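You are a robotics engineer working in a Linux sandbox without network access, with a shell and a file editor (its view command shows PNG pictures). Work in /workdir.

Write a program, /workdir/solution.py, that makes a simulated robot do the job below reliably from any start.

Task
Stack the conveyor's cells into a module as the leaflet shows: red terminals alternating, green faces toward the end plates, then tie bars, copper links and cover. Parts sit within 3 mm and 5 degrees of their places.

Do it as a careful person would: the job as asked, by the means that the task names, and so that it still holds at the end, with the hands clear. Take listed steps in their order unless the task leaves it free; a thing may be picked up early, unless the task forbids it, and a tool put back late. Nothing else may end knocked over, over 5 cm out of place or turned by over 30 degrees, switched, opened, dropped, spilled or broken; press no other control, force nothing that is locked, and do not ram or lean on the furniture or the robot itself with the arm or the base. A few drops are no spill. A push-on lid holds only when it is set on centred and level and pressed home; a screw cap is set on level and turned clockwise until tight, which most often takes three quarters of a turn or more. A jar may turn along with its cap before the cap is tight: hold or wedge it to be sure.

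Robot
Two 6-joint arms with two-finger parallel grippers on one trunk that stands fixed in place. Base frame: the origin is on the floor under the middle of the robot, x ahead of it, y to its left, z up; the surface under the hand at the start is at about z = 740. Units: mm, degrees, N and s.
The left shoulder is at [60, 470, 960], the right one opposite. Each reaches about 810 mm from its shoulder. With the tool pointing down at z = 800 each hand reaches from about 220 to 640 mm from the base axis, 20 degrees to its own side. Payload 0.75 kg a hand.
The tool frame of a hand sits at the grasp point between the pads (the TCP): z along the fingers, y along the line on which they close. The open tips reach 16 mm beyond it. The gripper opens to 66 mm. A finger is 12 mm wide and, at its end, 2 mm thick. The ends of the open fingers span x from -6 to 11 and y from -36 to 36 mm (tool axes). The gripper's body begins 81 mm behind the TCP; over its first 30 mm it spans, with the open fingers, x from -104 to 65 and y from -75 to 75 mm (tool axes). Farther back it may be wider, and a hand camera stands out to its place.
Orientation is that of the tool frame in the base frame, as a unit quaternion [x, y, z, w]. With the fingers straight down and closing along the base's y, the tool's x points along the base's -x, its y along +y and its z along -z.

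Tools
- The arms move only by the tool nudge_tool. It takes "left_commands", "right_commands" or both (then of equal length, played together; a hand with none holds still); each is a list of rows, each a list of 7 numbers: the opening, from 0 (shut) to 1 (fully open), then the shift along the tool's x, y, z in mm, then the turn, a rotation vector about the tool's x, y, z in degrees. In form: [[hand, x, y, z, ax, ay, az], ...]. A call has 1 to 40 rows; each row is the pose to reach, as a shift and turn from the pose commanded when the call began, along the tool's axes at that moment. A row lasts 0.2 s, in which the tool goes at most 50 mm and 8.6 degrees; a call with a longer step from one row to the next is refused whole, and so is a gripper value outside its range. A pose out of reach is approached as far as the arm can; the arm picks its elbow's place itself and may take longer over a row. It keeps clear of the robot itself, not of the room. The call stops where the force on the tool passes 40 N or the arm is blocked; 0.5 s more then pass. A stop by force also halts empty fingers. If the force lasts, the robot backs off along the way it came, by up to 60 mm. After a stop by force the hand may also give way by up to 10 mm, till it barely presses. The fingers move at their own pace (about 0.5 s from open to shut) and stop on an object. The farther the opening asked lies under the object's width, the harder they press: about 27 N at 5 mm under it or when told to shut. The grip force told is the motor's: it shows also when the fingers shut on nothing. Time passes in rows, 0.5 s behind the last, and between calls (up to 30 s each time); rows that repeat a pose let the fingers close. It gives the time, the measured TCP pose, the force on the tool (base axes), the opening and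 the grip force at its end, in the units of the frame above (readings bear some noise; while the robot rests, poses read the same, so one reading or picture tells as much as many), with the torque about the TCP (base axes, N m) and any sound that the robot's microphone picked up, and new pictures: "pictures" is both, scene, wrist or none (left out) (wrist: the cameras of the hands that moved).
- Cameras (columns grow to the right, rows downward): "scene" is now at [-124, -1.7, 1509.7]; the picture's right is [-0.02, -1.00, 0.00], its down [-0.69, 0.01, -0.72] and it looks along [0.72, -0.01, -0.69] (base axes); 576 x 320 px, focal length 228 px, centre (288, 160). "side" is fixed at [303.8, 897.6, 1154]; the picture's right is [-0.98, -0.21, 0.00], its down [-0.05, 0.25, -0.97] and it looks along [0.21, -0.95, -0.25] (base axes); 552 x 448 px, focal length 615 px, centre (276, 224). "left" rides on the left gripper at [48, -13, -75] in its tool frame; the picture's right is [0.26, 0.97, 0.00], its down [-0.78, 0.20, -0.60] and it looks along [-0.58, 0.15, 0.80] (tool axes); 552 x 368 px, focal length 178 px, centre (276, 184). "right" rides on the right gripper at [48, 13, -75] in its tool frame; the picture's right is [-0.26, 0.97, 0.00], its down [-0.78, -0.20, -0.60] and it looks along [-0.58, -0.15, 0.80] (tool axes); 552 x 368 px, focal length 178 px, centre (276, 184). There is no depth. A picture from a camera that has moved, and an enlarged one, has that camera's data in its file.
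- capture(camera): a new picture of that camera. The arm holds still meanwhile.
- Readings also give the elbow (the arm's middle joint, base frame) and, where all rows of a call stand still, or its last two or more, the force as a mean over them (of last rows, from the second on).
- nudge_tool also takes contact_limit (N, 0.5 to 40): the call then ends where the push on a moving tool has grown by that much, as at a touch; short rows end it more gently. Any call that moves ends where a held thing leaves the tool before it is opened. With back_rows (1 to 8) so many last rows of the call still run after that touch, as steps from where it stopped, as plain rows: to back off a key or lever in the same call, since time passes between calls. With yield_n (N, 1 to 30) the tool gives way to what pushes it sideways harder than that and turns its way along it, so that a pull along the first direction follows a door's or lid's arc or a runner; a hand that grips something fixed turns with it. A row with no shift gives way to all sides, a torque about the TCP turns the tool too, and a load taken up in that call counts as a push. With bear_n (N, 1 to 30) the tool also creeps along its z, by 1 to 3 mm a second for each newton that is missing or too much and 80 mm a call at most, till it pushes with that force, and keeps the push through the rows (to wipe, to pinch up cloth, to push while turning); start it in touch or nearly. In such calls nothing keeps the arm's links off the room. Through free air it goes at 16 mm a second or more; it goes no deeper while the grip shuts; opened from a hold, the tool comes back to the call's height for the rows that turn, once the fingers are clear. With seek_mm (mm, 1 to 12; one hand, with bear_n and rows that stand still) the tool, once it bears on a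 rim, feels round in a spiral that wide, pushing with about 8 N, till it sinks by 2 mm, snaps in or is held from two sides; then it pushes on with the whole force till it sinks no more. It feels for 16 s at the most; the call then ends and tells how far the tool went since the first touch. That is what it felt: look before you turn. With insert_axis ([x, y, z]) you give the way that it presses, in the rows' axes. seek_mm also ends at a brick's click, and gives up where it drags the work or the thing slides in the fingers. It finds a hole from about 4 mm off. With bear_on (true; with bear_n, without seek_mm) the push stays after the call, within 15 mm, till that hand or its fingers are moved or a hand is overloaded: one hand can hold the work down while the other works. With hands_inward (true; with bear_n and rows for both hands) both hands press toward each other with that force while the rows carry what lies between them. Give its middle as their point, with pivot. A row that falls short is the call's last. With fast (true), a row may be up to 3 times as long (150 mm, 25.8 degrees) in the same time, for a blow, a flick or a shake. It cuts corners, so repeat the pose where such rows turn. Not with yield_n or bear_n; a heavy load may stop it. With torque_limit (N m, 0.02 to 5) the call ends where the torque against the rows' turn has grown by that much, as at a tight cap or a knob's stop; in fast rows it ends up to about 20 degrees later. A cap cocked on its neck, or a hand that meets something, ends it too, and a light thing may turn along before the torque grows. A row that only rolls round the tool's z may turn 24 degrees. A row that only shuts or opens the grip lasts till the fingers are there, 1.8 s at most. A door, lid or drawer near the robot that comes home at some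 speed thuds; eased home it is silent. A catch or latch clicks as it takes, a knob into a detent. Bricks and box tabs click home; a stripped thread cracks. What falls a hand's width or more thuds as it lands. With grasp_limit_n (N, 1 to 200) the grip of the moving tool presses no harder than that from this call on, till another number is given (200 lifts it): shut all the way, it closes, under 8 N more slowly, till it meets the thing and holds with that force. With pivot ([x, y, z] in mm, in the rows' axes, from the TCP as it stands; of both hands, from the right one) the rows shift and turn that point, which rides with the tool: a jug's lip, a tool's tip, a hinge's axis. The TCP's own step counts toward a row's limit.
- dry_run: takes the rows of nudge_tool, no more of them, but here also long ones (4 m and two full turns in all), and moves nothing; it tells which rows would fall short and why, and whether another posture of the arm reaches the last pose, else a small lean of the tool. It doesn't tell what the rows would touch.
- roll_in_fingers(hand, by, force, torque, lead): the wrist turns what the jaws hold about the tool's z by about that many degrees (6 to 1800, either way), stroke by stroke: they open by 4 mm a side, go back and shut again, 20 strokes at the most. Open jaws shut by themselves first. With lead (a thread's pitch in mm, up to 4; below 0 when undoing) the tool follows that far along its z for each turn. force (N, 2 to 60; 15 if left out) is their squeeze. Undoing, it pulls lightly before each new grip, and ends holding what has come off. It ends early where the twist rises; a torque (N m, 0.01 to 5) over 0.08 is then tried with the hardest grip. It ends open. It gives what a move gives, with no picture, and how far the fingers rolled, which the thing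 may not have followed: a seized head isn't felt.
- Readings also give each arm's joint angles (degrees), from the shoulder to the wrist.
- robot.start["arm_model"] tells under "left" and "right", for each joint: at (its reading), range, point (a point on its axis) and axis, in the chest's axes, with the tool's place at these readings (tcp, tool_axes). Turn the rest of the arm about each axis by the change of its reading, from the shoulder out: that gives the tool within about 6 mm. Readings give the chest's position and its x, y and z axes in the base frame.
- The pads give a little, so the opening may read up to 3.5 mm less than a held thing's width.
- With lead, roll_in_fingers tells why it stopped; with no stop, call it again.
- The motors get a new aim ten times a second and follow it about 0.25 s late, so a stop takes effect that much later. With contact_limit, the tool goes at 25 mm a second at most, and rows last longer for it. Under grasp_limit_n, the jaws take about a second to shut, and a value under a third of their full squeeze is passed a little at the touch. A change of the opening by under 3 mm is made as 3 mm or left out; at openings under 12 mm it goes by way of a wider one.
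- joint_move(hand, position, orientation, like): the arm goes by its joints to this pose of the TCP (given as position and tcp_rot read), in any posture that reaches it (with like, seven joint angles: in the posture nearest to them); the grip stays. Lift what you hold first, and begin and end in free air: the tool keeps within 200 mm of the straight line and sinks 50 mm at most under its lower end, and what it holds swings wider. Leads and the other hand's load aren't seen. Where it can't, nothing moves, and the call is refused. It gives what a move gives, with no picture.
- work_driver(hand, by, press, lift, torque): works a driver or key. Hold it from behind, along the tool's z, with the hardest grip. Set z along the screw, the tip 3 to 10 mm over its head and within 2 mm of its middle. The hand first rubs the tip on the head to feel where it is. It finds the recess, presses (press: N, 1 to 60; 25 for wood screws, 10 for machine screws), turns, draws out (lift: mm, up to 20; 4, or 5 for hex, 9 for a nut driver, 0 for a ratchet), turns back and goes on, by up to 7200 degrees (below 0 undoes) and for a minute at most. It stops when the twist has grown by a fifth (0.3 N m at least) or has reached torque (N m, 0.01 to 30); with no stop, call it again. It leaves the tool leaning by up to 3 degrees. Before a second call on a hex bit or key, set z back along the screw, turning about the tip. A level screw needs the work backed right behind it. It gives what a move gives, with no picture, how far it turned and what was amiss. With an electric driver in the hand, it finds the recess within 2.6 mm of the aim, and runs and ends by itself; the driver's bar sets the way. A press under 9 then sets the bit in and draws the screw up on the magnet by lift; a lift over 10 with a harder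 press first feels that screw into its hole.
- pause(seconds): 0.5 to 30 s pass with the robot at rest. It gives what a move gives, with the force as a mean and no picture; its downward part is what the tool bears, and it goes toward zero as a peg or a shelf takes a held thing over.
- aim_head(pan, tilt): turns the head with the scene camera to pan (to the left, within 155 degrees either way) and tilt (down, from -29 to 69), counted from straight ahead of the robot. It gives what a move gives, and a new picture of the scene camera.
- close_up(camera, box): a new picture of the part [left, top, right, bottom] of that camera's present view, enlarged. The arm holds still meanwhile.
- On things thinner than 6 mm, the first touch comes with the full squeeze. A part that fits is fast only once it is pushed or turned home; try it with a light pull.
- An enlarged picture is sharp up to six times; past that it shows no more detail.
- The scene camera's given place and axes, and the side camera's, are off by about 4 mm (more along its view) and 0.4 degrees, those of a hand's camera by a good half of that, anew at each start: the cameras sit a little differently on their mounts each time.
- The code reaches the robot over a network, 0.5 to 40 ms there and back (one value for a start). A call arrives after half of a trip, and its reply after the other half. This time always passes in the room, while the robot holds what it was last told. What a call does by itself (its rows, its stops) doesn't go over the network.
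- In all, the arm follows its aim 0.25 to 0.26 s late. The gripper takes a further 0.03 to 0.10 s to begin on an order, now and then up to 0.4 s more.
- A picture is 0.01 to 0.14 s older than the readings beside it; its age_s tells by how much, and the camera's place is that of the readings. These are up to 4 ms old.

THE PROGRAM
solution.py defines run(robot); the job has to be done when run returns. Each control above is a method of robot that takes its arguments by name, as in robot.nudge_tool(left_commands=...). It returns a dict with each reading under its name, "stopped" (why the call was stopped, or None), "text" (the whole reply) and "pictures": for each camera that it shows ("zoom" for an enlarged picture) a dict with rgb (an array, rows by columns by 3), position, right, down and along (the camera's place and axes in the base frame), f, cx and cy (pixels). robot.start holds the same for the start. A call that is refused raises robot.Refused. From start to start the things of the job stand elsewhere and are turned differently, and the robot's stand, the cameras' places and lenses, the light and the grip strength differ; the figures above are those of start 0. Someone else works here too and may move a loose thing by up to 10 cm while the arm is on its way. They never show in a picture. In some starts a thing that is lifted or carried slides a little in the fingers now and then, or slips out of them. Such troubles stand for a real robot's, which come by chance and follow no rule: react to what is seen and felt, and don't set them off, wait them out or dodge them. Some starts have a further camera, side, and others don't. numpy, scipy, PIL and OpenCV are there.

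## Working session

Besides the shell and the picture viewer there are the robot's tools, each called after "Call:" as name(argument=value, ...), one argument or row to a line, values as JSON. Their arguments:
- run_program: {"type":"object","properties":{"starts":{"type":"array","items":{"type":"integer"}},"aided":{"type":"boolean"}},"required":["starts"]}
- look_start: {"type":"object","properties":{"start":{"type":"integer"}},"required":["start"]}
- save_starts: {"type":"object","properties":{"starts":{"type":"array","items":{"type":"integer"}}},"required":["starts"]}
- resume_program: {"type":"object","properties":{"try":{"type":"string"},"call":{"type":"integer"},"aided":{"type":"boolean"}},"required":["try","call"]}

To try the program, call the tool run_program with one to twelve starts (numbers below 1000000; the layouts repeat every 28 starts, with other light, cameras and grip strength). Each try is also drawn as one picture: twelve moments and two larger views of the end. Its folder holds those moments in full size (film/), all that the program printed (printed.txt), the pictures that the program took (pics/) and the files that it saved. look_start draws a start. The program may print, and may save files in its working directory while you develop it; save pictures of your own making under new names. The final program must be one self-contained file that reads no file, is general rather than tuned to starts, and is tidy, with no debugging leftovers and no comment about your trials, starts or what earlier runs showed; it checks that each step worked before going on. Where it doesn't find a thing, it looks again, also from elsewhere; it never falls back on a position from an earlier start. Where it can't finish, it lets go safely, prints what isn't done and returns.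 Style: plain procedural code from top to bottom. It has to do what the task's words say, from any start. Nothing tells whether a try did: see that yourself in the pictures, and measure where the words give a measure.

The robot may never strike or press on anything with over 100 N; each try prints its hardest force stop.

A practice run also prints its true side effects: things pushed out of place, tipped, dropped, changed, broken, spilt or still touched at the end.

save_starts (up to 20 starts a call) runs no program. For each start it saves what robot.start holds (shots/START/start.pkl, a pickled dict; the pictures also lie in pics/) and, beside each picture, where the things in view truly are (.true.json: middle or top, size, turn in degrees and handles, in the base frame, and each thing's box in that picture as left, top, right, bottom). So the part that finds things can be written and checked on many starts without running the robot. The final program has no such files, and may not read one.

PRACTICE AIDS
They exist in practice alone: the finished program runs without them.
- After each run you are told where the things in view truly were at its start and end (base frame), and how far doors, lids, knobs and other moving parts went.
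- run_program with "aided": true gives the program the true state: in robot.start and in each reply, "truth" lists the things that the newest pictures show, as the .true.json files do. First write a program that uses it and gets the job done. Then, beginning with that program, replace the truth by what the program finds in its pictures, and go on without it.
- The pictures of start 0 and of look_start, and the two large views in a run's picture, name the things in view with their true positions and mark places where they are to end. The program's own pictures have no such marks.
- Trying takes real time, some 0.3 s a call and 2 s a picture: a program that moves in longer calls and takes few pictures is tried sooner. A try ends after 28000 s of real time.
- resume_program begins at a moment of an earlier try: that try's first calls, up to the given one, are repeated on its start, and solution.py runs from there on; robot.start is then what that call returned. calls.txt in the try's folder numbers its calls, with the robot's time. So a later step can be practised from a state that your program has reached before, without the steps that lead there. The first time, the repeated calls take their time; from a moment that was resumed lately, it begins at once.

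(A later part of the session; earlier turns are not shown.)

```bash
cd /workdir && cat plan.py
```

```text
from move import *
CORNER, GRID, MARGINS = np.array([0, -1100]), (1000, 1900), (1, 6, 18)

def grasps(width, room, low, across=0, leans=45, rolls=(0,), yaws=(0,), shift=0, seats=True):
    """For each hold on a part, with the fingertips down to `low`, the ways to take it. The tool comes to `reach` in the part's frame;
    if that is askew, the part turns in line with the pads as they shut, which gives `hold`. The first way is the straight one."""
    for flip, lean in product((0, 180), np.arange(-leans, leans + 1, 7.5)):
        R = turn(across * Z) @ turn(lean * Y) @ turn(flip * Z) @ DOWN
        touch = shift * X + Z * (low + 6.4 * abs(R[2, 0]) - 4 * R[2, 2])
        hold = pose(touch - R @ (0, 0, 12), R)
        slant = np.degrees(np.arccos(-(R @ MOUNT['left'][:3, 2])[2]))
        cost = (lean / 30) ** 2 + (slant / 50) ** 4 + abs(shift) / 10
        yield [SimpleNamespace(reach=pose(touch, turn((yaw + across) * Z) @ turn(roll * X) @ turn(-across * Z)) @ pose(-touch) @ hold, hold=hold, width=width,
                               gap=room + (width + 13 * np.sin(np.radians(abs(yaw)))) / np.cos(np.radians(yaw)), seats=seats,
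                               yaw=abs(yaw), cost=cost + (roll / 5) ** 2 + (yaw / (5 if across else 8)) ** 2) for roll, yaw in product(rolls, yaws)]

def equip(kind, weight, ease, *sets, hinges=()):
    """Gives a kind its weight in N, how far the fingers open to leave it in its seat, its holds, those ways to take it
    on which the open fingers do not meet it, and the pinches by which it is stood up again if it has toppled."""
    kind.weight, kind.ease, kind.holds, kind.grasps = weight, ease, [], []
    kind.hinges = [SimpleNamespace(**vars(ways[0]), index=~index) for index, ways in enumerate(ways for group in hinges for ways in group)]
    for index, ways in enumerate(ways for group in sets for ways in group):
        kind.holds.append(ways[0])
        for way in ways:
            way.index, points = index, apply(way.reach, finger_points(way.gap))[:, None]
            if way is ways[0] or not ((points > kind.body[:, 0] - 0.5) & (points < kind.body[:, 1] + 0.5)).all(2).any():
                kind.grasps.append(way)

ROLLS, YAWS = (0, -5, 5, -10, 10), (0, -10, 10, -20, 20, -30, 30, -40, 40, -50, 50)
equip(CELL, 7.3, 4.5, grasps(26.5, 18, 76, leans=60, rolls=ROLLS, yaws=YAWS[:5]), hinges=[grasps(5.8, 14, 96, 90, 75, shift=x) for x in (-56, 56)])
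equip(PLATE, 4.7, 10, grasps(8, 20, 100, leans=60, yaws=YAWS[:7]), grasps(22, 11.5, 109, 90, 75, yaws=YAWS[:7], seats=False),
      hinges=[grasps(22, 11.5, 107, 90, 75)])
equip(BAR, 1, 9, grasps(16, 12, 3.5, yaws=YAWS[:5]))
equip(LINK, 0.1, 7, grasps(20, 12, 1.2, yaws=YAWS[:3]), grasps(10, 12, 2.4, 90, 30, seats=False))
equip(COVER, 1.5, 14, grasps(18.4, 20, 24.5, rolls=ROLLS, yaws=YAWS[:7]),
      *(grasps(18.4, 14, 24.5, leans=52.5, rolls=ROLLS[:1] + ROLLS[3:], yaws=YAWS, shift=shift, seats=False) for shift in (-28, 28)))

def relief(job, things):
    """Height maps of the things and the furniture, one for each of MARGINS by which they are widened."""
    blocks = [(T, box) for T, boxes in [(thing.pose, thing.kind.body) for thing in things] + job.furniture for box in boxes]
    blocks = [apply(T, list(product(*box.T))) for T, box in blocks]
    height = np.full(GRID, TABLE, np.float32)
    for corners in sorted(blocks, key=lambda corners: corners[:, 2].max()):
        cv2.fillConvexPoly(height, cv2.convexHull(np.rint(corners[:, :2] - CORNER)[:, ::-1].astype(np.int32)), corners[:, 2].max())
    return [cv2.dilate(height, np.ones((2 * margin + 1,) * 2)) for margin in MARGINS]

def headroom(height, poses, points):
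    """For each pose, how far the points in its frame stay above a height map."""
    room = np.zeros(len(poses))
    for k in range(0, len(poses), 500):
        x, y, z = (poses[k:k + 500, :3] @ np.c_[points, np.ones(len(points))].T).transpose(1, 0, 2)
        room[k:k + 500] = (z - height[np.clip(x - CORNER[0] + 0.5, 0, GRID[0] - 1).astype(int), np.clip(y - CORNER[1] + 0.5, 0, GRID[1] - 1).astype(int)]).min(1)
    return room

def backed(T, distance):
    """Tool poses drawn back, midway between straight up and along the fingers."""
    return pose(distance * unit(Z - T[..., :3, 2])) @ T

def trouble(arm, poses, gaps, ground, rise=25):
    """How awkward tool poses, and a rise from them, are for want of reach and room; infinite where they are impossible."""
    worst = np.maximum(strain(reading_for(arm, poses)), strain(reading_for(arm, lifted(poses, rise))))
    cost = np.where(worst < 0, (np.clip(worst + 14, 0, 14) / 11) ** 2, np.inf)
    for gap in set(gaps):
        fingers = finger_points(gap)
        for points, margin, needed, price in (HAND_POINTS, 1, 5, np.inf), (HAND_POINTS, 2, 15, 1), (fingers, 0, -1.5, np.inf), (fingers, 0, 0.3, 4), (fingers, 1, 0.3, 1):
            index = np.flatnonzero((cost < np.inf) & (gaps == gap))
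            room = headroom(ground[margin], poses[index], points)
            if price == np.inf:
                room = np.minimum(room, headroom(ground[margin], backed(poses[index], 35), points))
            cost[index[room < needed]] += price
    return cost

def spots(job, thing, ground):
    """Free places where a thing can be set down for a new grip."""
    lo, hi = job.table
    poses = np.array([job.base.pose @ pose((x, y, 0), turn(yaw * Z)) for x in np.arange(lo[0], hi[0], 20) for y in np.arange(lo[1], hi[1], 30)
                      for yaw in range(0, 360, 30)])
    ends = thing.kind.edges[:, :2].max(0) + 4
    foot = shell([((*-ends, 0), (*ends, 0))], 16)
    local = (inv(job.base.pose) @ poses)[:, :2] @ np.c_[foot, np.ones(len(foot))].T
    on_table, on_floor = ((local.min(2) > lo) & (local.max(2) < hi)).all(1), (np.abs(local - [[0], [15]]).max(2) < (74, 155)).all(1)
    poses = np.concatenate([poses[on_table], lifted(poses[on_floor], FLOOR)])
    poses = poses[headroom(ground[2], poses, foot) > -1]
    if thing.kind is CELL:
        poses = np.concatenate([poses, job.lanes[headroom(ground[1], job.lanes, foot) > -30]])
    return poses[np.linalg.norm(poses[:, :2, 3] - thing.pose[:2, 3], axis=1) > 30]

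def column(arm, q, low, capped):
    """Readings from q straight up, as far as they go. The shoulder angle stays over `low`; if capped, it does not grow."""
    foot, path = arm.grip if arm.held else pose(), [q]
    for T in lifted(tool(arm, q), np.arange(12, 330, 12)):
        q = posture(arm, T, low, q[1] if capped else 90)
        if np.linalg.norm((tool(arm, q) @ foot - T @ foot)[:3, 3]) > 12 + len(path):
            break
        path.append(q)

def crossings(arm, a, b):
    """Ways between two readings: two on which the tool turns about the vertical, and the plain one by the joints."""
    shares = np.linspace(0, 1, int(np.abs(b - a).max() / 2) + 8)
    plain = a + np.outer(shares, b - a)
    T = chain(arm.name, plain)
    change = T[-1, :3, :3] @ T[0, :3, :3].T
    yaw = np.degrees(np.arctan2(change[1, 0] - change[0, 1], change[0, 0] + change[1, 1]))
    for yaw in (yaw, yaw - np.copysign(360, yaw)):
        R = turn(np.outer(shares, yaw * Z)) @ turn(np.outer(shares, rotvec(turn(-yaw * Z) @ change))) @ T[0, :3, :3]
        path = joints(arm.name, pose(T[:, :3, 3] + 200 * (R - T[:, :3, :3])[:, :, 2], R))
        if np.abs(np.diff(path, axis=0)).max() < 20 and np.abs(path).max() < 171:
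            yield np.clip(path, LOWEST - 3, HIGHEST + 3)
    yield plain

def tucks(arm, q):
    """Ways to swing the tool round the wrist till the shoulder can raise the arm again."""
    T = chain(arm.name, q)
    wrist = apply(T, (0, 0, -200))
    for side in (-1, 1):
        path = joints(arm.name, pose(wrist, turn(np.outer(np.arange(0, 150, 3), side * Z))) @ pose(-wrist) @ T)
        path = path[:np.argmin(too_heavy(path, load(arm) + 1)) + 1]
        if len(path) > 1 and strain(path).max() < 2 and np.abs(np.diff(path, axis=0)).max() < 20:
            yield path

def route(arm, start, end, height, weight):
    """The lowest way up, over a height map and down between two readings: the room that it leaves, and its legs."""
    points = np.vstack([HAND_POINTS, finger_points(arm.gap)[::2]] + ([apply(arm.grip, shell(arm.held.kind.body, 20))] if arm.held else []))
    heavy = too_heavy(np.array([start, end]), weight)
    low, tuck = start[1] if heavy[0] else -90, heavy[0] and end[1] < start[1] - 1
    columns = [column(arm, start, low, heavy.any()), column(arm, end, -90, heavy[1]) if tuck else column(arm, end, low, heavy.any())]
    heights, best = [np.maximum.accumulate(tool(arm, path)[:, 2, 3]) for path in columns], (-np.inf, None)
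    for level in np.arange(min(h[0] for h in heights), max(h[-1] for h in heights) + 20, 20):
        up, down = (path[:np.searchsorted(h, level - 1) + 1] for path, h in zip(columns, heights))
        for aside in tucks(arm, up[-1]) if tuck else [up[-1:]]:
            over = next(crossings(arm, aside[-1], down[-1]))
            if over[-1, 1] > over[0, 1] - 1 or not too_heavy(over, weight).any():
                room = headroom(height, tool(arm, np.vstack([aside, over])), points).min()
                if room > best[0] + 1:
                    best = room, [up, aside, over, down[::-1]]
        if best[0] > 22:
            break
    return best

def rate(arm, places, holds, gaps, ground, weight, rise=25):
    """For each place and hold: the trouble, the shoulder's angle, and the least angle at which a way from there may end."""
    poses = (places[:, None] @ np.array([hold.hold for hold in holds])).reshape(-1, 4, 4)
    q = reading_for(arm, lifted(poses, 10))
    least = np.where(too_heavy(q, weight), q[:, 1] + 2, -99)
    return np.reshape([trouble(arm, poses, np.tile(gaps, len(places)), ground, rise), q[:, 1], least], (3, len(places), -1))

def cheapest(targets, least):
    """For each hold and each of its least angles, the lowest cost among the rated targets with so large an angle."""
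    costs = []
    for (cost, angle, _), bounds in zip(targets.transpose(2, 0, 1), least.T):
        order = np.argsort(-angle)
        costs.append(np.minimum.accumulate(np.r_[np.inf, cost[order]])[np.searchsorted(-angle[order], -bounds)])
    return np.transpose(costs)

def rising(thing):
    """The poses through which a toppled thing is tipped back onto its foot."""
    angle = np.degrees(np.arctan2(*thing.pose[2, 1:3]))
    foot = thing.pose @ inv(tipped(thing.kind, pose(), angle))
    return np.array([tipped(thing.kind, foot, part) for part in np.linspace(angle, 0, 10)])

def swing(stages, hold, slip):
    """The tool's poses for the stages of a rising thing, which meanwhile turns between the pads by `slip` degrees."""
    touch = apply(hold, (0, 0, 12))
    return stages @ pose(touch, turn(np.outer(np.linspace(0, slip, len(stages)), X))) @ pose(-touch) @ hold

def plan_rise(job, thing, ground):
    """The easiest way to stand a toppled thing up again, as a leg of a plan."""
    stages, best = rising(thing), SimpleNamespace(cost=np.inf)
    crowded = headroom(ground[0], stages[-1:], shell(thing.kind.body, 12))[0] < -30
    for arm, way, slip in product(job.arms, thing.kind.hinges, range(-60, 61, 15)):
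        poses = swing(stages, way.hold, slip)
        q = reading_for(arm, poses)
        if strain(q).max() < 0 and np.abs(np.diff(q, axis=0)).max() < 40 and poses[-1, 2, 2] < -0.25:
            cost = 8 + 20 * crowded + trouble(arm, poses, np.full(len(poses), way.gap), ground).max() + (slip / 30) ** 2 + poses[0, 2, 2] * 2 + 2
            cost += 10 * (too_heavy(q[1:], thing.kind.weight / 2) & (np.diff(q[:, 1]) < 0)).mean() + 3 * thing.failures.count((arm.name, way.index))
            if cost < best.cost:
                best = SimpleNamespace(cost=cost, arm=arm, grasp=way, goal=stages[-1], last=False, slip=slip)
    return best

def plan(job, thing, slot, things, later=(), shunned=()):
    """The cheapest way of a thing among the things to a slot, by up to three stops where it is gripped anew.
    With things that come `later`, it makes a stop before they come, which keeps out of what is `shunned`.
    Gives the first leg: the whole cost, the arm, the grasp, where the thing goes, and whether that is its seat."""
    ground = relief(job, apart_from(things, thing))
    if lean_of(thing.pose) > 40 and not any(arm.held is thing for arm in job.arms):
        return plan_rise(job, thing, ground)
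    coming = relief(job, apart_from(things, thing) + later) if later else ground
    ways, holds, weight, starts = thing.kind.grasps, thing.kind.holds, thing.kind.weight + 0.5, []
    prices, gaps = np.transpose([(hold.cost, hold.gap) for hold in holds])
    for arm in job.arms:
        if arm.held is thing:
            starts = [(arm, arm.grasp, 0, arm.q, inv(arm.grip))]
            break
        reaches = thing.pose @ np.array([way.reach for way in ways])
        costs = trouble(arm, reaches, np.array([way.gap for way in ways]), ground)
        costs += 6 * (headroom(ground[0], reaches @ np.linalg.inv([way.hold for way in ways]), shell(thing.kind.body, 25)) < -35)
        costs += [4 + way.cost + 2 * thing.failures.count((arm.name, way.index)) for way in ways]
        starts += [(arm, way, cost, q, way.hold) for way, cost, q in zip(ways, costs, reading_for(arm, reaches)) if cost < np.inf]

    def first_leg(places, targets, last):
        legs = []
        for arm, way, cost, q, hold in starts:
            total, angle, _ = targets[arm is job.arms[1]][:, :, way.index]
            total = cost + (total + q[1] / 30 + 14 * (angle < q[1] + 2) if too_heavy(q, weight) else total)
            legs += [(total[k], arm, way, q, hold, places[k]) for k in np.argsort(total)[:12:4] if total[k] < np.inf]
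        for cost, arm, way, q, hold, place in sorted(legs, key=lambda leg: leg[0])[:40]:
            laden = SimpleNamespace(**{**vars(arm), 'held': thing, 'grip': inv(hold), 'gap': way.width})
            if route(laden, q, reading_for(arm, lifted(place, 25) @ hold), ground[2], weight)[0] > 8:
                return SimpleNamespace(cost=cost, arm=arm, grasp=way, goal=place, last=last)
        return SimpleNamespace(cost=np.inf)
    eased = [hold.width + thing.kind.ease for hold in holds]
    seating = [rate(arm, slot.seats, holds, eased, coming, weight, max(25, *slot.entries)) for arm in job.arms]
    for rated in seating:
        rated[0] = 1.5 * rated[0] + np.where([hold.seats for hold in holds], prices, np.inf)
    best = SimpleNamespace(cost=np.inf) if later else first_leg(slot.seats, seating, True)
    if best.cost > 9 and starts and len(stops := spots(job, thing, coming)):
        there, targets = [rate(arm, stops, holds, gaps, coming, weight) for arm in job.arms], seating
        for _ in range(3):
            rest = np.min([(rated[0] + 4 + prices + cheapest(aims, rated[2])).min(1) for rated, aims in zip(there, targets)], 0)
            onward = [np.stack([rated[0] + rest[:, None], *rated[1:]]) for rated in there]
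            targets = [np.concatenate(both, 1) for both in zip(seating, onward)]
        free = headroom(relief(job, list(shunned))[0], stops, thing.kind.edges[::10, :3]) > -60
        best = min(best, first_leg(stops[free], [rated[:, free] for rated in onward], False), key=lambda leg: leg.cost)
    return best

def travel(job, arm, T, high=90):
    """Takes the hand and what it holds up, over everything and down to T."""
    if arm.adrift and not arm.held:
        glide(job, arm, lifted(tool(arm), 40))
        jump(job, arm, arm.q)
    low = arm.q[1] if too_heavy(arm.q, load(arm)) and reading_for(arm, T)[1] > arm.q[1] - 4 else -90
    for height in relief(job, apart_from(job.things, arm.held))[:0:-1]:
        room, legs = route(arm, arm.q, posture(arm, T, low, max(low, high)), height, load(arm))
        if room > 0:
            break
    print('  travel', arm.name, round(room, 0), legs and np.array([legs[0][0], legs[2][0], legs[2][-1], legs[3][-1]])[:, [1, 2, 4]].round().tolist(), legs and 'TUCK' * (len(legs[1]) > 1))  #dbg
    need(room > -5, 'there is no free way for the hand')
    follow(job, arm, legs, 130 if arm.held else 200)

def park_pose(arm):
    return pose((200, -740 * SIDE[arm.name], 1080), DOWN)

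def park(job, arm):
    if not arm.parked:
        arm.offset = pose()
        travel(job, arm, park_pose(arm))
        arm.parked = True

def make_room(job, arm):
    """Gets the other arm out of the way."""
    park(job, *apart_from(job.arms, arm))
```

```bash
cd /workdir && cat hand.py
```

```text
from plan import *

def level_under(job, T):
    """The height of what carries a part at this place: the conveyor, the stack, the fixture's floor, the cover's glass or the table."""
    x, y, _ = apply(inv(job.base.pose), T[:3, 3])
    if ((job.conveyor[0, :2] < (x, y)) & ((x, y) < job.conveyor[1, :2])).all():
        return BELT
    if abs(x) < 75 and -PLATE_Y - 9 < y < (min(len(job.stack), 10) - 5) * PITCH:
        return TABLE + FLOOR + 95
    on_glass = any((np.abs(apply(inv(cover.pose), T[:3, 3])[:2]) < COVER.body[-1, 1, :2]).all() for cover in loose(job, COVER))
    return TABLE + FLOOR * (on_glass or abs(x) < 75 and -145 < y < 175)

def loose(job, kind):
    return [thing for thing in job.things if thing.kind is kind and not thing.fixed]

def lose(job, thing):
    print('LOST', thing.kind.name, thing.pose[:3, 3])  #dbg
    job.things, job.lost, job.searched = apart_from(job.things, thing), apart_from(job.lost, thing) + [thing], False

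def sight(job, arm, thing):
    """Measures a loose thing by the hand's camera. Tells whether it was found."""
    pic = wrist_picture(job, arm, outline(thing), 35)
    cov = doubt(pic, thing.pose) + (spread(4, 3) if lean_of(thing.pose) > 1 else spread((3, 3, 1), 0.3, 3))
    T, share, _ = best_fit([pic], looks(thing.kind, thing.pose), thing.pose, cov, solids(apart_from(job.things, thing)))
    print('  sight', round(share, 2), difference(T, thing.pose))  #dbg
    if share <= max(thing.kind.share, 0.55):
        job.misses.append(part(thing.kind, thing.pose))
        return False
    thing.pose = T if lean_of(T) > 2 else upright(T, T[2, 3])
    return True

def play_in_grip(arm, *sizes):
    """Covariance of a held thing's pose, from how far it may shift along the tool's axes and turn about them at the pads.
    It may also slide down, and stay askew if it was taken so."""
    T = tool(arm)
    A = lever(arm.held.pose[:3, 3] - apply(T, (0, 0, 12))) @ np.kron(np.eye(2), T[:3, :3])
    return A @ np.diag(np.square(sizes)) @ A.T + spread((0, 0, 3), 0, 0.6 * min(arm.grasp.yaw, 15))

def sight_held(job, arm, pic):
    """Measures how the held thing lies in the fingers; if that agrees with how it was gripped, both count. Tells whether it was found."""
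    thing, gripped = arm.held, tool(arm) @ arm.gripped
    cov, others = play_in_grip(arm, 2, 1, 2, 0.3, 2.5, 1.2), solids(apart_from(job.things, thing))
    T, share, information = best_fit([pic], looks(thing.kind, gripped), gripped, cov, others)
    if share < 0.72:
        wide = play_in_grip(arm, 6, 2, 6, 1, 12, 4)
        wider = best_fit([pic], looks(thing.kind, gripped), thing.pose, wide, others, 12)
        if wider[1] > share + 0.08:
            (T, share, information), cov = wider, wide
    if share < 0.8 * thing.kind.share:
        print('  held not seen', round(share, 2), arm.gap)  #dbg
        return False
    kept = play_in_grip(arm, 0.8, 1.5, 0.8, 0.4, 0.4, 1.8)
    miss, precision = difference(T, gripped), np.linalg.inv(2 * np.linalg.inv(information + np.linalg.inv(cov)) + kept)
    print('  held', round(share, 2), difference(inv(tool(arm)) @ T, arm.gripped), np.sqrt(np.diag(np.linalg.inv(information + np.linalg.inv(cov)))), round(miss @ precision @ miss), arm.gap)  #dbg
    if miss @ precision @ miss < 20:
        T = moved(gripped, kept @ precision @ miss)
    else:
        arm.gripped = inv(tool(arm)) @ T
    thing.pose, arm.grip = T, inv(tool(arm)) @ T
    return True

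def sight_module(job, arm, mates, points):
    """Finds the module by the hand's camera, which corrects the arm's place, and then each of the mates in it."""
    pic, fixed = wrist_picture(job, arm, points, 25), [thing for thing in job.things if thing.fixed]
    origin = job.base.pose
    T, share, information = best_fit([pic], group(fixed, origin), origin, doubt(pic, origin), solids(apart_from(job.things, *fixed)))
    print('  module', round(share, 2), difference(T, origin), np.sqrt(np.diag(np.linalg.inv(information + np.linalg.inv(doubt(pic, origin))))))  #dbg
    if share > 0.4:
        pic['pose'], arm.offset = origin @ inv(T) @ pic['pose'], origin @ inv(T) @ arm.offset
        note(job, job.reply)
    for mate in mates:
        T, share, _ = fit([pic], mate.kind, mate.pose, spread((0.5, 0.5, 0.2), 0.3), solids(apart_from(job.things, mate)))
        print('  mate', round(share, 2), difference(T, mate.pose))  #dbg
        if share > 0.4:
            mate.pose = T
    return pic

def sink(job, arm, depth, wiggle=0):
    """Lowers the tool by the shoulder alone, which keeps it best in line. Tells how far it fell short.
    With a wiggle, the wrist circles and the tool rolls to and fro by so many degrees, so that a caught end finds its way in."""
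    height, step = tool(arm)[2, 3], np.eye(6)[1] * depth / -slopes(arm)[2, 1]
    rows = np.arange(1, 31 if wiggle else 5)
    swell = np.interp(rows, (0, 4, 8, 24, 30), (0, 0, 1, 1, 0)) * (wiggle > 0)
    waves = np.sin(2 * np.pi * (rows[:, None] / (6, 6, 6, 8, 8, 5) + (0, 0, 0, 0, 0.25, 0))) * (0, 0, 0, 0.65, 0.75, wiggle + PLAY[5])
    path = centres(arm, arm.q + np.outer(np.minimum(rows / (0.75 * len(rows)), 1), step))
    send(job, arm, np.vstack([path + np.sign(step) * PLAY + swell[:, None] * waves, path[-1]]))
    print('  sink', round(depth, 1), round(height - tool(arm)[2, 3], 1))  #dbg
    return depth - height + tool(arm)[2, 3]

def lower(job, arm, goal):
    """Brings the held thing down till it stands. Tells whether that is at the goal's height."""
    glide(job, arm, lifted(goal, 5) @ inv(arm.grip))
    hunt(job, arm, lifted(goal, 4) @ inv(arm.grip), goal[:3, 3], (5, 5, 2, 1, 1, 3), 4)
    stalls = 0
    for _ in range(5):
        stalls += sink(job, arm, np.clip(arm.held.pose[2, 3] - goal[2, 3], 1, 12) + 3) > 1.5
        if stalls > (arm.held.pose[2, 3] - goal[2, 3] > 4):
            break
    print('  set', difference(arm.held.pose, goal))  #dbg
    return arm.held.pose[2, 3] - goal[2, 3] < 7

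def let_go(job, arm, gap, distance):
    arm.held = None
    set_gap(job, arm, gap)
    glide(job, arm, lifted(tool(arm), 20), backed(lifted(tool(arm), 20), distance), speed=80, learn=False)

def give_up(job, arm):
    """Stands the hand's thing on whatever is below, unless it has slipped out already, and leaves it to be looked for."""
    thing = arm.held
    lose(job, thing)
    if not slipped(arm):
        attempt(lower, job, arm, upright(thing.pose, level_under(job, thing.pose)))
    let_go(job, arm, arm.grasp.width + thing.kind.ease, 30)

def pinch(job, arm, thing, grasp):
    """Brings the open fingers round a thing and shuts them."""
    arm.opening, expected = grasp.gap / 66, thing.pose
    travel(job, arm, backed(thing.pose @ grasp.reach, 50))
    if not sight(job, arm, thing):
        lose(job, thing)
        raise Mishap(f'the {thing.kind.name} is no longer there')
    need((np.abs(difference(thing.pose, expected)) < 10).all(), f'the {thing.kind.name} stands otherwise than thought')
    goal = thing.pose @ grasp.reach
    tips = apply(goal, (0, 0, 12))
    try:
        glide(job, arm, backed(goal, 25), backed(goal, 4))
        hunt(job, arm, backed(goal, 4), tips, (1.5, 1.5, 3, 1.5, 1.5, 1.5), 6)
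        need(hunt(job, arm, goal, tips, (1.5, 1.5, 0.8, 1.5, 1.5, 1.5)) < 5, 'something is in the way of the fingers')
    except Mishap:
        lose(job, thing)
        glide(job, arm, backed(tool(arm), 50), learn=False)
        raise
    set_gap(job, arm, 0)

def take(job, arm, thing, grasp):
    """Grips a thing and lifts it a little."""
    pinch(job, arm, thing, grasp)
    miss = difference(inv(tool(arm)) @ thing.pose @ grasp.reach, pose())
    print('  gap', arm.gap, job.reply[arm.name + '_finger_force'], miss)  #dbg
    arm.held, arm.grasp, arm.source = thing, grasp, thing.pose
    arm.grip = arm.gripped = moved(pose(), miss * (1, 0, 1, 0, 1, 0)) @ inv(grasp.hold)
    need(not slipped(arm), 'the fingers have shut on nothing')
    glide(job, arm, lifted(tool(arm), 25), speed=60)
    if not sight_held(job, arm, wrist_picture(job, arm, outline(thing))):
        give_up(job, arm)
        raise Mishap(f'the {thing.kind.name} does not lie rightly in the fingers')

def stand_up(job, arm, thing, grasp, slip):
    """Tips a toppled thing back onto its foot, and leaves it to be looked for."""
    pinch(job, arm, thing, grasp)
    stages = rising(thing)
    thing.pose, thing.moved = stages[-1], True
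    print('  gap', arm.gap, difference(tool(arm), stages[0] @ grasp.hold))  #dbg
    lose(job, thing)
    try:
        need(arm.gap > grasp.width - 3, 'the fingers have shut on nothing')
        poses = swing(stages, grasp.hold, slip)
        glide(job, arm, *poses[1:], speed=50, learn=False)
        hunt(job, arm, poses[-1], apply(poses[-1], (0, 0, 12)), (2, 2, 1.5, 3, 3, 3), 4)
        wrist_picture(job, arm, outline(thing)); print('  swung', arm.gap)  #dbg
    finally:
        let_go(job, arm, grasp.gap, 30)

def set_down(job, arm, goal):
    """Stands the held thing on a free spot. A spot that proves to be taken is shunned from then on."""
    thing = arm.held
    travel(job, arm, lifted(goal, 20) @ inv(arm.grip))
    sight_held(job, arm, wrist_picture(job, arm, outline(thing)))
    if not lower(job, arm, goal):
        job.furniture.append((goal, np.array([((-10, -10, 0), (10, 10, thing.pose[2, 3] - goal[2, 3]))])))
        glide(job, arm, lifted(tool(arm), 20), learn=False)
        raise Mishap('the spot is taken')
    thing.pose, thing.moved = upright(thing.pose, goal[2, 3]), True
    let_go(job, arm, arm.grasp.gap, 30)

def mated(slot, seat, play):
    """A seat that follows the pins, studs or lugs of its mates as they were last seen, but for the play on them."""
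    if not slot.mates:
        return seat
    a, b = np.array([apply(mate.pose @ inv(mate.home), point) for mate, point in zip(slot.mates, slot.points)])
    swing = np.cross(unit(slot.points[1] - slot.points[0]), unit(b - a))[2]
    shift = ((a + b) / 2 - np.mean(slot.points, 0))[:2]
    return moved(seat, np.r_[shift - np.clip(shift, -play, play), 0, 0, 0, np.degrees(swing)])

def inspect(job, arm, things):
    """Measures parts that stand in the module against the fixture, or against the full stack. Tells whether the first was found."""
    origin, fixed = job.base.pose, [job.base] + (job.stack if len(job.stack) >= 10 else [])
    pic = wrist_picture(job, arm, np.vstack([outline(job.base), outline(things[0])]), 5)
    T, share, information = best_fit([pic], group(fixed, origin), origin, doubt(pic, origin), solids(apart_from(job.things, *fixed)))
    pic['pose'], shares = origin @ inv(T) @ pic['pose'], []
    print('  base', round(share, 2), difference(T, origin), np.sqrt(np.diag(np.linalg.inv(information + np.linalg.inv(doubt(pic, T))))))  #dbg
    for thing in things:
        T, share, _ = best_fit([pic], looks(thing.kind, thing.pose), thing.pose, spread((1.5, 1.5, 0.1), 0.05, 1), solids(apart_from(job.things, thing)))
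        print('  RESULT' if thing is things[0] else '    other', thing.kind.name, round(share, 2), difference(T, thing.home)[[0, 1, 5]])  #dbg
        shares.append(share)
        if share > 0.45:
            thing.pose = T
    return shares[0] > 0.45

def insert(job, arm, slot, seat):
    """Brings the held thing over its seat, lowers it till it has entered, centres it there and leaves it."""
    thing, along = arm.held, job.base.pose[:3, 1]
    side, top = 4 * along * (thing.kind is CELL), slot.entries[0]

    def goal(rise, shift=0, play=0):
        return pose(rise * Z + shift) @ mated(slot, seat, play) @ inv(arm.grip)

    def above(rise):
        return (tool(arm) - goal(rise))[2, 3]

    def poised(T):
        """The pose from which the shoulder alone lowers the tool to T."""
        need(strain(reading_for(arm, T)) < 4, f'as the {thing.kind.name} lies in the fingers, its seat is out of reach')
        return tool(arm, reading_for(arm, T) + np.eye(6)[1] * 2 / slopes(arm)[2, 1])

    def look():
        points = [outline(thing), apply(seat, thing.kind.edges[::5, :3])] + [outline(job.base)] * (len(job.stack) < 2)
        pic = sight_module(job, arm, slot.mates, np.vstack(points))
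        need(sight_held(job, arm, pic), f'the {thing.kind.name} is not seen in the fingers')

    def higher_end():
        ends = np.outer((-1, 1), X) * thing.kind.boxes[0, 1, 0]
        return (apply(thing.pose, ends) - apply(seat, ends))[:, 2].max()

    def ceiling(entry, margin):
        q = reading_for(arm, goal(entry + 2))
        return q[1] - margin if too_heavy(q, load(arm) + 1) else 90

    def enter(entry, again):
        mouth, depth = seat[:3, 3] + entry * Z, min(entry - 2, 7)
        glide(job, arm, goal(entry + 4, side), speed=50, learn=not again, high=ceiling(entry, 0.7))
        for _ in range(3):
            aim = poised(goal(entry, side))
            before = reading_for(arm, aim)
            hunt(job, arm, aim, mouth, slot.tolerance, 8)
            look()
            if np.linalg.norm(difference(poised(goal(entry, side)), tool(arm, before))[:3]) < 1.5:
                break
        hunt(job, arm, poised(goal(entry, side)), mouth, slot.tolerance)
        print('  before', difference(thing.pose, lifted(mated(slot, seat, 0), entry)), arm.q)  #dbg
        sink(job, arm, above(entry - depth), np.degrees(2.5 / thing.kind.edges[:, 0].max()) * (again or thing.kind is PLATE))
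        if thing.kind is PLATE:
            look()
        print('  entered', difference(thing.pose, lifted(mated(slot, seat, 0), entry)), higher_end() - entry)  #dbg
        return above(entry) < -0.5 * depth and (thing.kind is not PLATE or higher_end() < entry - 4)

    def centre():
        for rise in np.arange(2.5, above(0) - 2.5, 11)[::-1]:
            glide(job, arm, goal(rise), speed=40, learn=False)
            if above(rise) > 6:
                print('  JAM', rise, above(rise))  #dbg
                look()
                return False
        for _ in range(3):
            hunt(job, arm, poised(goal(0, play=0.6)), seat[:3, 3], slot.centring, 5)
            sink(job, arm, above(0) + 2.5)
            look()
            miss = difference(thing.pose, mated(slot, seat, 0.6))
            print('  down', miss)  #dbg
            if np.linalg.norm(miss[:2] / slot.centring[:2]) < 2.2:
                break
        return higher_end() < 5.5
    travel(job, arm, goal(top + 14, slot.aside * along), ceiling(top, 2))
    look()
    if slot.aside:
        glide(job, arm, goal(top + 14, side), high=ceiling(top, 0.7))
    for entry in slot.entries:
        if not any(enter(entry, count > 0) and (entry > slot.entries[-1] or centre()) for count in range(6)):
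            glide(job, arm, goal(top + 4, side), speed=40, learn=False)
            raise Mishap(f'the {thing.kind.name} does not go in')
    thing.pose = thing.home = min(slot.homes, key=lambda home: np.abs(home - seat).sum())
    let_go(job, arm, arm.grasp.width + thing.kind.ease, 90)
```

```bash
cd /workdir && cat find.py job.py
```

```text
from hand import *
PARTS = ((CELL, 8), (PLATE, 2), (COVER, 1), (BAR, 2), (LINK, 7))
VIEWS = [(0, 0, 0, 220), (60, 25, 0, 200), (120, 10, 20, 200), (60, 0, -20, 180), (0, 35, 0, 260), (-60, 10, 20, 200), (-120, 20, -20, 200), (-60, 0, 0, 260)]

def view_from(job, arm, middle, yaw, lean, roll, height):
    """Takes the hand to where its camera looks down on a point."""
    out = unit((middle - shoulder(arm.name)) * [1, 1, 0])
    R = turn(lean * np.cross(out, Z) + roll * out) @ turn((yaw + np.degrees(np.arctan2(out[1], out[0]))) * Z) @ DOWN
    ray = R @ (-0.3, 0, 1)
    T = pose(middle + ray * (max(middle[2] + height, TABLE + 260) - middle[2]) / ray[2] - R @ MOUNT[arm.name][:3, 3], R)
    T[2, 3] = max(T[2, 3], TABLE + 205)
    poses = pose(np.outer(np.arange(0, 200, 8), -out)) @ T
    easy = strain(reading_for(arm, poses)) < -4
    need(easy.any(), 'the viewpoint is out of reach')
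    make_room(job, arm)
    travel(job, arm, poses[easy.argmax()])

def calibrate(job, arm, things, origin):
    """Finds the arm's errors from pictures of things whose places are known. Tells whether enough of them served."""
    model, sights = group(things, origin), []
    corners = apply(origin, model.edges[::10, :3])

    def misses(error):
        return np.concatenate([error / ERRORS] + [root @ difference(seen, camera(arm, q, error)) for q, seen, root in sights])
    for view in VIEWS:
        if not attempt(view_from, job, arm, np.r_[corners[:, :2].mean(0), np.median(corners[:, 2])], *view):
            continue
        pic = wrist_picture(job, arm, corners, 30)
        fitted, share, information = best_fit([pic], model, origin, doubt(pic, origin), solids(apart_from(job.things, *things)))
        print(' ', arm.name, round(share, 2), difference(fitted, origin).round(1))  #dbg
        if share > 0.5:
            A = lever(origin[:3, 3] - pic['pose'][:3, 3])
            cov = np.linalg.inv(A.T @ information @ A + 1e-4 * np.eye(6)) + spread(0.3, 0.1)
            sights.append((arm.q, origin @ inv(fitted) @ pic['pose'], np.linalg.cholesky(np.linalg.inv(cov)).T))
            result = least_squares(misses, arm.error, loss='soft_l1', f_scale=2)
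            arm.error, arm.spread = result.x, np.linalg.inv(result.jac.T @ result.jac)
    print(arm.error.round(2), misses(arm.error)[15:].std())  #dbg
    return len(sights) >= 3

def overview(job):
    return scene_pictures(job, apply(job.base.pose, [(0, 390, 100), (50, 0, 20), (30, -400, 0)]), 850)

def work_area(job):
    return job.base.pose[:2, 3] - (260, 700), job.base.pose[:2, 3] + (380, 700)

def mark_green(job, pics):
    """Takes the two cells whose sides have shown the most green for the green ones."""
    for cell, pic in product(loose(job, CELL), pics):
        points, eye = apply(cell.pose, list(product((-50, -25, 0, 25, 50), [14], (55, 65, 74)))), pic['pose'][:3, 3]
        if unit(eye - points[0]) @ cell.pose[:3, 1] > 0.25:
            cell.olive = max(cell.olive, (colour_at([pic], points, COLOURS.index('olive')) * ~hidden(eye, points, solids(job.things))).mean())
    cells = sorted((thing for thing in job.things + job.lost if thing.kind is CELL), key=lambda cell: -cell.olive)
    for rank, cell in enumerate(cells):
        cell.green = rank < 2 and cell.olive > 0.3
    job.greens = sum(cell.green for cell in cells)

def survey(job, pan, tilt):
    """Finds the fixture and the parts by the scene camera. Tells whether it saw the fixture and the conveyor's cells."""
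    job.scene = {**as_picture(job.robot.aim_head(pan=pan, tilt=tilt)['pictures']['scene']), 'doubt': spread(5, 0.4)}
    job.things, job.lost = detect([job.scene], BASE, TABLE, ((150, -800), (900, 600)), 1), []
    if not job.things:
        return False
    base = job.base = job.things[0]
    pics = scene_pictures(job, [base.pose[:3, 3] + (0, 15, 20)], 450)
    T = best_fit(pics, BASE, base.pose, doubt(pics[0], base.pose))[0]
    base.pose, base.fixed = upright(T, TABLE), True
    job.scene.update(pose=base.pose @ inv(T) @ job.scene['pose'], doubt=spread(1, 0.08))
    pics = overview(job)
    for kind, count in PARTS:
        found = detect(pics, kind, BELT if kind is CELL else TABLE, work_area(job), count, job.things)
        print(kind.name, len(found))  #dbg
        job.things += found
        job.lost += [part(kind, base.pose @ pose((200, -100, 0))) for _ in range(count - len(found))]
    if len(loose(job, CELL)) < 5:
        return False
    mark_green(job, pics)
    furnish(job, loose(job, CELL))
    return True

def furnish(job, cells):
    """Marks out the conveyor with its end stop, the leaflet behind the parts, and the free table top."""
    frame = job.base.pose
    belt = apply(inv(frame), np.vstack([outline(cell) for cell in cells]))
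    parts = apply(inv(frame), np.vstack([outline(thing) for thing in job.things if thing.kind is not CELL]))
    back = max(parts[parts[:, 1] > -200, 0].max(), 230)
    leaflet = [((back + 10 + x, -220, 0), (back + 40 + x, 320, 1.5 * x)) for x in range(0, 200, 10)]
    lo, hi = job.conveyor = np.array([belt.min(0) - (45, 32, 50), np.r_[belt.max(0)[:2] + (45, 60), belt[:, 2].min() + 8]])
    job.furniture.append((frame, np.array([job.conveyor, (lo, (hi[0], lo[1] + 28, hi[2] + 12))] + leaflet)))
    row = [cell.pose[1, 3] for cell in cells]
    lanes = [cell.pose @ pose((x, 0, 0), turn(yaw * Z)) for cell in cells for x in range(-75, 76, 25) for yaw in (0, 180)]
    job.lanes = np.array([lane for lane in lanes if min(row) - 5 < lane[1, 3] < max(row) + 5])
    xs = np.arange(-112, -300, -3)
    uv = np.rint(project(job.scene, apply(frame, list(product(xs, range(-300, 101, 20), [0]))))).astype(int).clip(0, 2 * job.scene['centre'].astype(int))
    shade = np.median(job.scene['smooth'][uv[:, 1], uv[:, 0]].sum(1).reshape(len(xs), -1), 1)
    job.table = np.array([(xs[(shade[2:] - shade[:-2]).argmin()] + 12, parts[:, 1].min()), (back, parts[:, 1].max())])
    print('table', job.table.round().tolist(), 'green', [round(float(cell.olive), 2) for cell in cells])  #dbg

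def discredit(job, kind, T):
    """What the merit of a find loses because a close look has shown no such thing there."""
    return 0.2 * sum(miss.kind is kind and np.linalg.norm((miss.pose - T)[:3, 3]) < 12 for miss in job.misses)

def regain(job, thing, T):
    print('FOUND', thing.kind.name, T[:3, 3], round(lean_of(T)), difference(T, thing.pose))  #dbg
    thing.pose, thing.merit, job.things, job.lost = T, 1, job.things + [thing], apart_from(job.lost, thing)

def track_down(job, pics, thing):
    """Looks for a lost thing round its last place: standing level or tilted or, if it is tall, toppled to either side."""
    kind, below = thing.kind, upright(thing.pose, level_under(job, thing.pose))
    for play, angles in (0.3, [0]), (5, [0, -90, 90] if kind.hinges else [0]):
        finds = [(merit - discredit(job, kind, T), T) for angle in angles for merit, T in trace(pics, kind, tipped(kind, below, angle), play, solids(job.things))
                 if not any(other.kind is kind and same(kind, other.pose, T) for other in job.things)]
        merit, T = max(finds, key=lambda find: find[0], default=(0, None))
        print('  trace', play, round(merit, 2))  #dbg
        if merit > (kind.share + 0.08 if play > 1 else max(kind.share + 0.08, 0.72)):
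            return regain(job, thing, T if lean_of(T) > 2 else upright(T, T[2, 3]))

def recognise(job, pics):
    """Gives the lost parts the places at which the pictures show new things of their kinds."""
    for thing in job.lost:
        if thing.merit:
            track_down(job, pics, thing)
    for (kind, _), level in product(PARTS, (TABLE, BELT, TABLE + FLOOR, TABLE + FLOOR + 95)):
        count = sum(thing.kind is kind for thing in job.lost)
        for new in detect(pics, kind, level, work_area(job), count + 1, job.things) if count else ():
            lost = [thing for thing in job.lost if thing.kind is kind]
            if lost and abs(level_under(job, new.pose) - level) < 5 and new.merit - discredit(job, kind, new.pose) > 0.9 * kind.share:
                regain(job, min(lost, key=lambda thing: np.linalg.norm(thing.pose[:2, 3] - new.pose[:2, 3])), new.pose)
    mark_green(job, pics)

def search(job):
    """Looks for lost parts and for the green faces: by the scene camera, then by the hands' cameras from several sides."""
    job.searched = True
    for arm in job.arms:
        attempt(park, job, arm)
    recognise(job, overview(job))
    places = apply(job.base.pose, list(product((200, -100), (-350, -100, 150, 400), [0])))
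    hint = upright(job.lost[-1].pose, TABLE)[:3, 3] if job.lost else job.lanes[:, :3, 3].mean(0)
    for view, middle in product(VIEWS[::2], sorted([hint, *places], key=lambda place: np.linalg.norm(place - hint))):
        arm = min(job.arms, key=lambda arm: np.linalg.norm(shoulder(arm.name) - middle))
        if (job.lost or job.greens < 2) and attempt(view_from, job, arm, middle, *view[:3], 300):
            recognise(job, [wrist_picture(job, arm, middle[None], 600)])
from find import *

def tilted(home, angle):
    """A cell leaning away from its neighbour on its far edge, which leaves room for the finger between them."""
    edge = home[:3, 3] + 13.25 * Y
    return pose(edge, turn(-angle * X)) @ pose(-edge) @ home

def slots(job):
    """The module's places in the leaflet's order. A part meets its guides at the heights of the `entries`,
    is let go at one of the `seats` and comes to rest at one of the `homes`."""
    def slot(kind, place, yaw, entries, tolerance, centring, aside=0, holders=(), half=0, green=False):
        homes = [pose(place, turn(angle * Z)) for angle in ([yaw] if kind is CELL else [yaw, yaw + 180])]
        seats = [tilted(homes[0], angle) for angle in (8.5, 11)] if kind is CELL else homes
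        return SimpleNamespace(kind=kind, homes=job.base.pose @ homes, seats=job.base.pose @ seats, entries=entries, tolerance=tolerance, centring=centring,
                               aside=aside, green=green, holders=holders, points=apply(job.base.pose @ homes[0], [(-half, 0, 15), (half, 0, 15)]))
    plates = [slot(PLATE, (0, side * PLATE_Y, FLOOR), 0, [POSTS], (1, 0.4, 1.2, 0.6, 0.6, 0.3), (0.6, 1.5, 1.5, 1.5, 1, 1), 12 * side) for side in (-1, 1)]
    cells = [slot(CELL, (0, (k - 3.5) * PITCH, FLOOR), 0 if k % 2 else 180, [POSTS, RAILS] if k == 7 else [RAILS], (0.4, 1.5, 1.2, 1, 0.5, 0.6),
                  (1, 0.45, 1.5, 1, 1, 0.5), 14, green=k in (0, 7)) for k in range(8)]
    bars = [slot(BAR, (x, 0, FLOOR + DECK), 90, [16], (0.4, 0.4, 1.2, 0.4, 1, 0.25), (0.6, 0.6, 1.5, 0.6, 1.5, 0.4), holders=(0, 9), half=PLATE_Y) for x in (26, -26)]
    links = [slot(LINK, (-56 if k % 2 else 56, (k - 3) * PITCH, FLOOR + 95.3), 90, [8.5], (0.5, 0.5, 1.2, 2, 2, 1.5), (0.55, 0.55, 1.5, 2, 2, 1.5),
                  holders=(k + 1, k + 2), half=PITCH / 2) for k in (6, 4, 2, 0, 5, 3, 1)]
    cover = slot(COVER, (0, 0, FLOOR + DECK - 1), 90, [13], (0.4, 0.4, 1.2, 0.4, 0.6, 0.25), (0.6, 0.6, 1.5, 0.6, 1, 0.4), holders=(0, 9), half=PLATE_Y)
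    return [plates[0], *cells, plates[1], *bars, *links, cover]

def finished(job):
    """The cells and plates that are still to come, in their places."""
    return [part(slot.kind, slot.homes[0]) for slot in job.slots[len(job.stack):10]]

def next_slot(job, thing):
    return next(slot for slot in job.slots[len(job.stack):] + job.slots if slot.kind is thing.kind and slot.green == thing.green)

def obstacle(boxes, T):
    return part(SimpleNamespace(body=np.array(boxes), boxes=np.array(boxes)), T)

def at_home(thing):
    miss = difference(thing.pose, thing.home)
    return np.hypot(*miss[:2]) < 2.7 and abs(miss[5]) < 4

def check(job, arm, thing, slot):
    """Makes sure that a part is in its place, by a second look if the first leaves doubt. One that can't be bettered stays."""
    things, thing.moved = [thing] + (job.stack[:-4:-1] if len(job.stack) < 10 else slot.mates), True
    seen = inspect(job, arm, things)
    if not (seen and at_home(thing)) and attempt(view_from, job, arm, thing.home[:3, 3], 0, 10, 0, 200):
        thing.pose = thing.home
        seen = inspect(job, arm, things)
    if not seen:
        lose(job, thing)
        raise Mishap(f'the {thing.kind.name} is not seen in its place')
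    need(at_home(thing) or thing.kind is CELL or len(thing.failures) > 1 or plan(job, thing, slot, job.things).cost > 15,
         f'the {thing.kind.name} is off its place')

def carry(job, thing, leg, slot):
    """Carries out a planned leg. A part that comes to its seat joins the stack if it is then seen to be in its place."""
    arm = leg.arm
    print('PLAN', desc(job, thing, leg), thing.kind.name, thing.pose[:3, 3])  #dbg
    make_room(job, arm)
    if leg.grasp.index < 0:
        return stand_up(job, arm, thing, leg.grasp, leg.slip)
    take(job, arm, thing, leg.grasp)
    if not leg.last:
        return set_down(job, arm, leg.goal)
    insert(job, arm, slot, leg.goal)
    check(job, arm, thing, slot)
    thing.fixed = True
    job.stack.append(thing)

def put_aside(job, arm):
    """Empties a hand: on a free spot, else where its thing was taken from, else right below."""
    if arm.held and not slipped(arm):
        leg = plan(job, arm.held, next_slot(job, arm.held), job.things, [job.base])
        if leg.cost < np.inf:
            attempt(set_down, job, arm, leg.goal)
    if arm.held and not slipped(arm):
        attempt(set_down, job, arm, arm.source)
    if arm.held:
        attempt(give_up, job, arm)

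def transfer(job, thing, leg, slot=None):
    """Tries a leg. After a mishap it empties the hand and looks for what is lost."""
    if not attempt(carry, job, thing, leg, slot):
        print('FAILED')  #dbg
        thing.failures.append((leg.arm.name, leg.grasp.index))
        put_aside(job, leg.arm)
    leg.arm.offset = pose()
    if not job.searched:
        search(job)

def move_aside(job, thing, rooms):
    """Moves a loose thing away if it reaches into one of the rooms. Tells whether it went about that."""
    if not hidden(thing.pose[:3, 3] + 900 * Z, outline(thing), solids(rooms)).any():
        return False
    leg = plan(job, thing, next_slot(job, thing), job.things, [job.base] + ([] if thing.kind is CELL else finished(job)), rooms)
    if leg.cost < np.inf:
        transfer(job, thing, leg)
    return leg.cost < np.inf

def clear_way(job, thing, slot, cost):
    """Moves one of the loose things aside that lie in a slot, or that bar an easier way of a thing to it. Tells whether there was one."""
    others = [other for other in apart_from(job.things, thing) if not other.fixed]
    if any(move_aside(job, other, [obstacle(thing.kind.body + [[-8], [8]], slot.seats[0])]) for other in others):
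        return True
    movable = [other for other in others if other.kind is LINK or other.kind is CELL and cost == np.inf]
    if cost < 12 or thing.kind is LINK or (easier := plan(job, thing, slot, apart_from(job.things, *movable))).cost >= cost - 2:
        return False
    rooms = [obstacle(thing.kind.body + [[-22], [22]], moved(easier.goal, share * difference(thing.pose, easier.goal))) for share in np.linspace(0, 1, 8)]
    rooms += [obstacle(boxes + [[-20], [20]], thing.pose @ easier.grasp.reach) for boxes in (HAND_BOXES, np.array([((0, -20, -70), (0, 20, 0))]))]
    return any(move_aside(job, other, rooms if other.kind is CELL else rooms[:1]) for other in movable)

def prepare(job):
    """Brings forward the parts that the stack of cells would shut off, and keeps the table before it free."""
    front = obstacle([((-300, -100, 0), (100, 200, 5))], job.base.pose)
    for slot in job.slots[9], job.slots[10], job.slots[12], job.slots[-1]:
        stack = finished(job)[:8 if slot.kind is PLATE else 9]
        for thing in loose(job, slot.kind):
            for _ in range(4):
                waiting = plan(job, thing, slot, apart_from(job.things, *loose(job, CELL)) + stack).cost
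                leg = plan(job, thing, slot, job.things, stack + [front]) if waiting > 9 and not job.lost else None
                print('  prepare', thing.kind.name, round(waiting, 1), leg and round(leg.cost, 1))  #dbg
                if leg is None or leg.cost > waiting - 1 or leg.cost == np.inf:
                    break
                transfer(job, thing, leg)

def choose(job, slot):
    """The loose parts that suit a slot, with their first legs, as far as needed to find an easy one. Parts under way come first."""
    front, choices = job.base.pose[:2, 3] - (150, 0), []
    for thing in sorted(loose(job, slot.kind), key=lambda thing: (not thing.moved, np.linalg.norm(thing.pose[:2, 3] - front))):
        if thing.green == slot.green and not (choices and choices[-1][1].cost < 12):
            choices.append((thing, plan(job, thing, slot, job.things)))
    return choices

def fill(job, slot):
    """Brings the part that is easiest to fetch to a slot, trying anew after mishaps. Tells whether it is seated."""
    slot.mates, count = [job.stack[k] for k in slot.holders], len(job.stack)
    for _ in range(14):
        if not job.searched or not any(thing.green == slot.green for thing in loose(job, slot.kind)):
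            search(job)
        choices = choose(job, slot)
        if not choices or slot.kind is CELL and job.greens < 2:
            return False
        thing, leg = min(choices, key=lambda choice: choice[1].cost)
        if clear_way(job, thing, slot, leg.cost):
            continue
        if leg.cost == np.inf:
            print('NO PLAN', thing.kind.name, thing.pose[:3, 3])  #dbg
            return False
        transfer(job, thing, leg, slot)
        if len(job.stack) > count:
            return True
    return False

def get_ready(job):
    """Clears the view, finds the parts and measures the arms against them."""
    for arm in job.arms:
        jump(job, arm, arm.q - (0, 10, -4, 0, 0, 0))
        arm.parked = jump(job, arm, reading_for(arm, park_pose(arm)))
        attempt(park, job, arm)
    need(any(survey(job, pan, tilt) for pan, tilt in ((-14, 48), (10, 44), (-38, 44))), 'the fixture and the cells are not seen')
    cells, job.slots = loose(job, CELL), slots(job)
    job.searched = not job.lost and job.greens == 2
    mark(job, 'seen')  #dbg
    if LAST < 0: return  #dbg
    marks = [(cells, pose(np.mean([cell.pose[:3, 3] for cell in cells], 0))), ([job.base], job.base.pose)]
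    for arm, order in zip(job.arms, (marks, marks[::-1])):
        need(any(calibrate(job, arm, *mark) for mark in order), f'the {arm.name} camera does not show enough')

def build(job):
    """Fills the slots in their order."""
    for slot in job.slots[len(job.stack):]:
        if len(job.stack) >= LAST: return  #dbg
        mark(job, 's%d' % len(job.stack))  #dbg
        if len(job.stack) == 1:
            prepare(job)
            mark(job, 'p')  #dbg
        need(fill(job, slot), f'no {slot.kind.name} could be put in its place')

def run(robot):
    arms = [new_arm(hand, as_picture(robot.start['pictures'][hand])) for hand in SIDE]
    job = SimpleNamespace(robot=robot, arms=arms, things=[], furniture=[(pose(), np.array([ROBOT_DECK]))], stack=[], misses=[])
    mark(job, 'start')  #dbg
    note(job, robot.start)
    if not attempt(get_ready, job):
        print('Not done: nothing was stacked.')
        return
    go_on(job)  #dbg
def go_on(job):  #dbg
    if not attempt(build, job):
        print('Not done, as these parts are missing:', ', '.join(slot.kind.name for slot in job.slots[len(job.stack):]))
    for arm in job.arms:
        put_aside(job, arm)
        attempt(park, job, arm)
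LAST = 20  #dbg
def desc(job,thing,leg):  #dbg
    if leg.grasp.index<0: return 'RISE %s c%.0f h%d slip %d'%(leg.arm.name[0],leg.cost,leg.grasp.index,leg.slip)  #dbg
    qa=reading_for(leg.arm,thing.pose@leg.grasp.reach); qb=reading_for(leg.arm,leg.goal@leg.grasp.hold); w=thing.kind.weight  #dbg
    lean=np.degrees(np.arccos(-leg.grasp.hold[2,2])); ask=np.linalg.norm(rotvec((inv(leg.grasp.hold)@leg.grasp.reach)[:3,:3]))  #dbg
    return '%s c%.0f L%.0f%s%s q%.0f%s>%.0f%s%s'%(leg.arm.name[0],leg.cost,lean,'x' if not leg.grasp.seats else '','a%.0f'%ask if ask>1 else '',qa[1],'H'*int(too_heavy(qa,w+.5)),qb[1],'H'*int(too_heavy(qb,w+.5)),('t%.0f/%.0f'%(np.degrees(np.arccos(leg.goal[2,2])),qb[2]) if thing.kind is CELL else '') if leg.last else '(%.0f,%.0f,%.0f)'%tuple(leg.goal[:3,3]-job.base.pose[:3,3]))  #dbg
```

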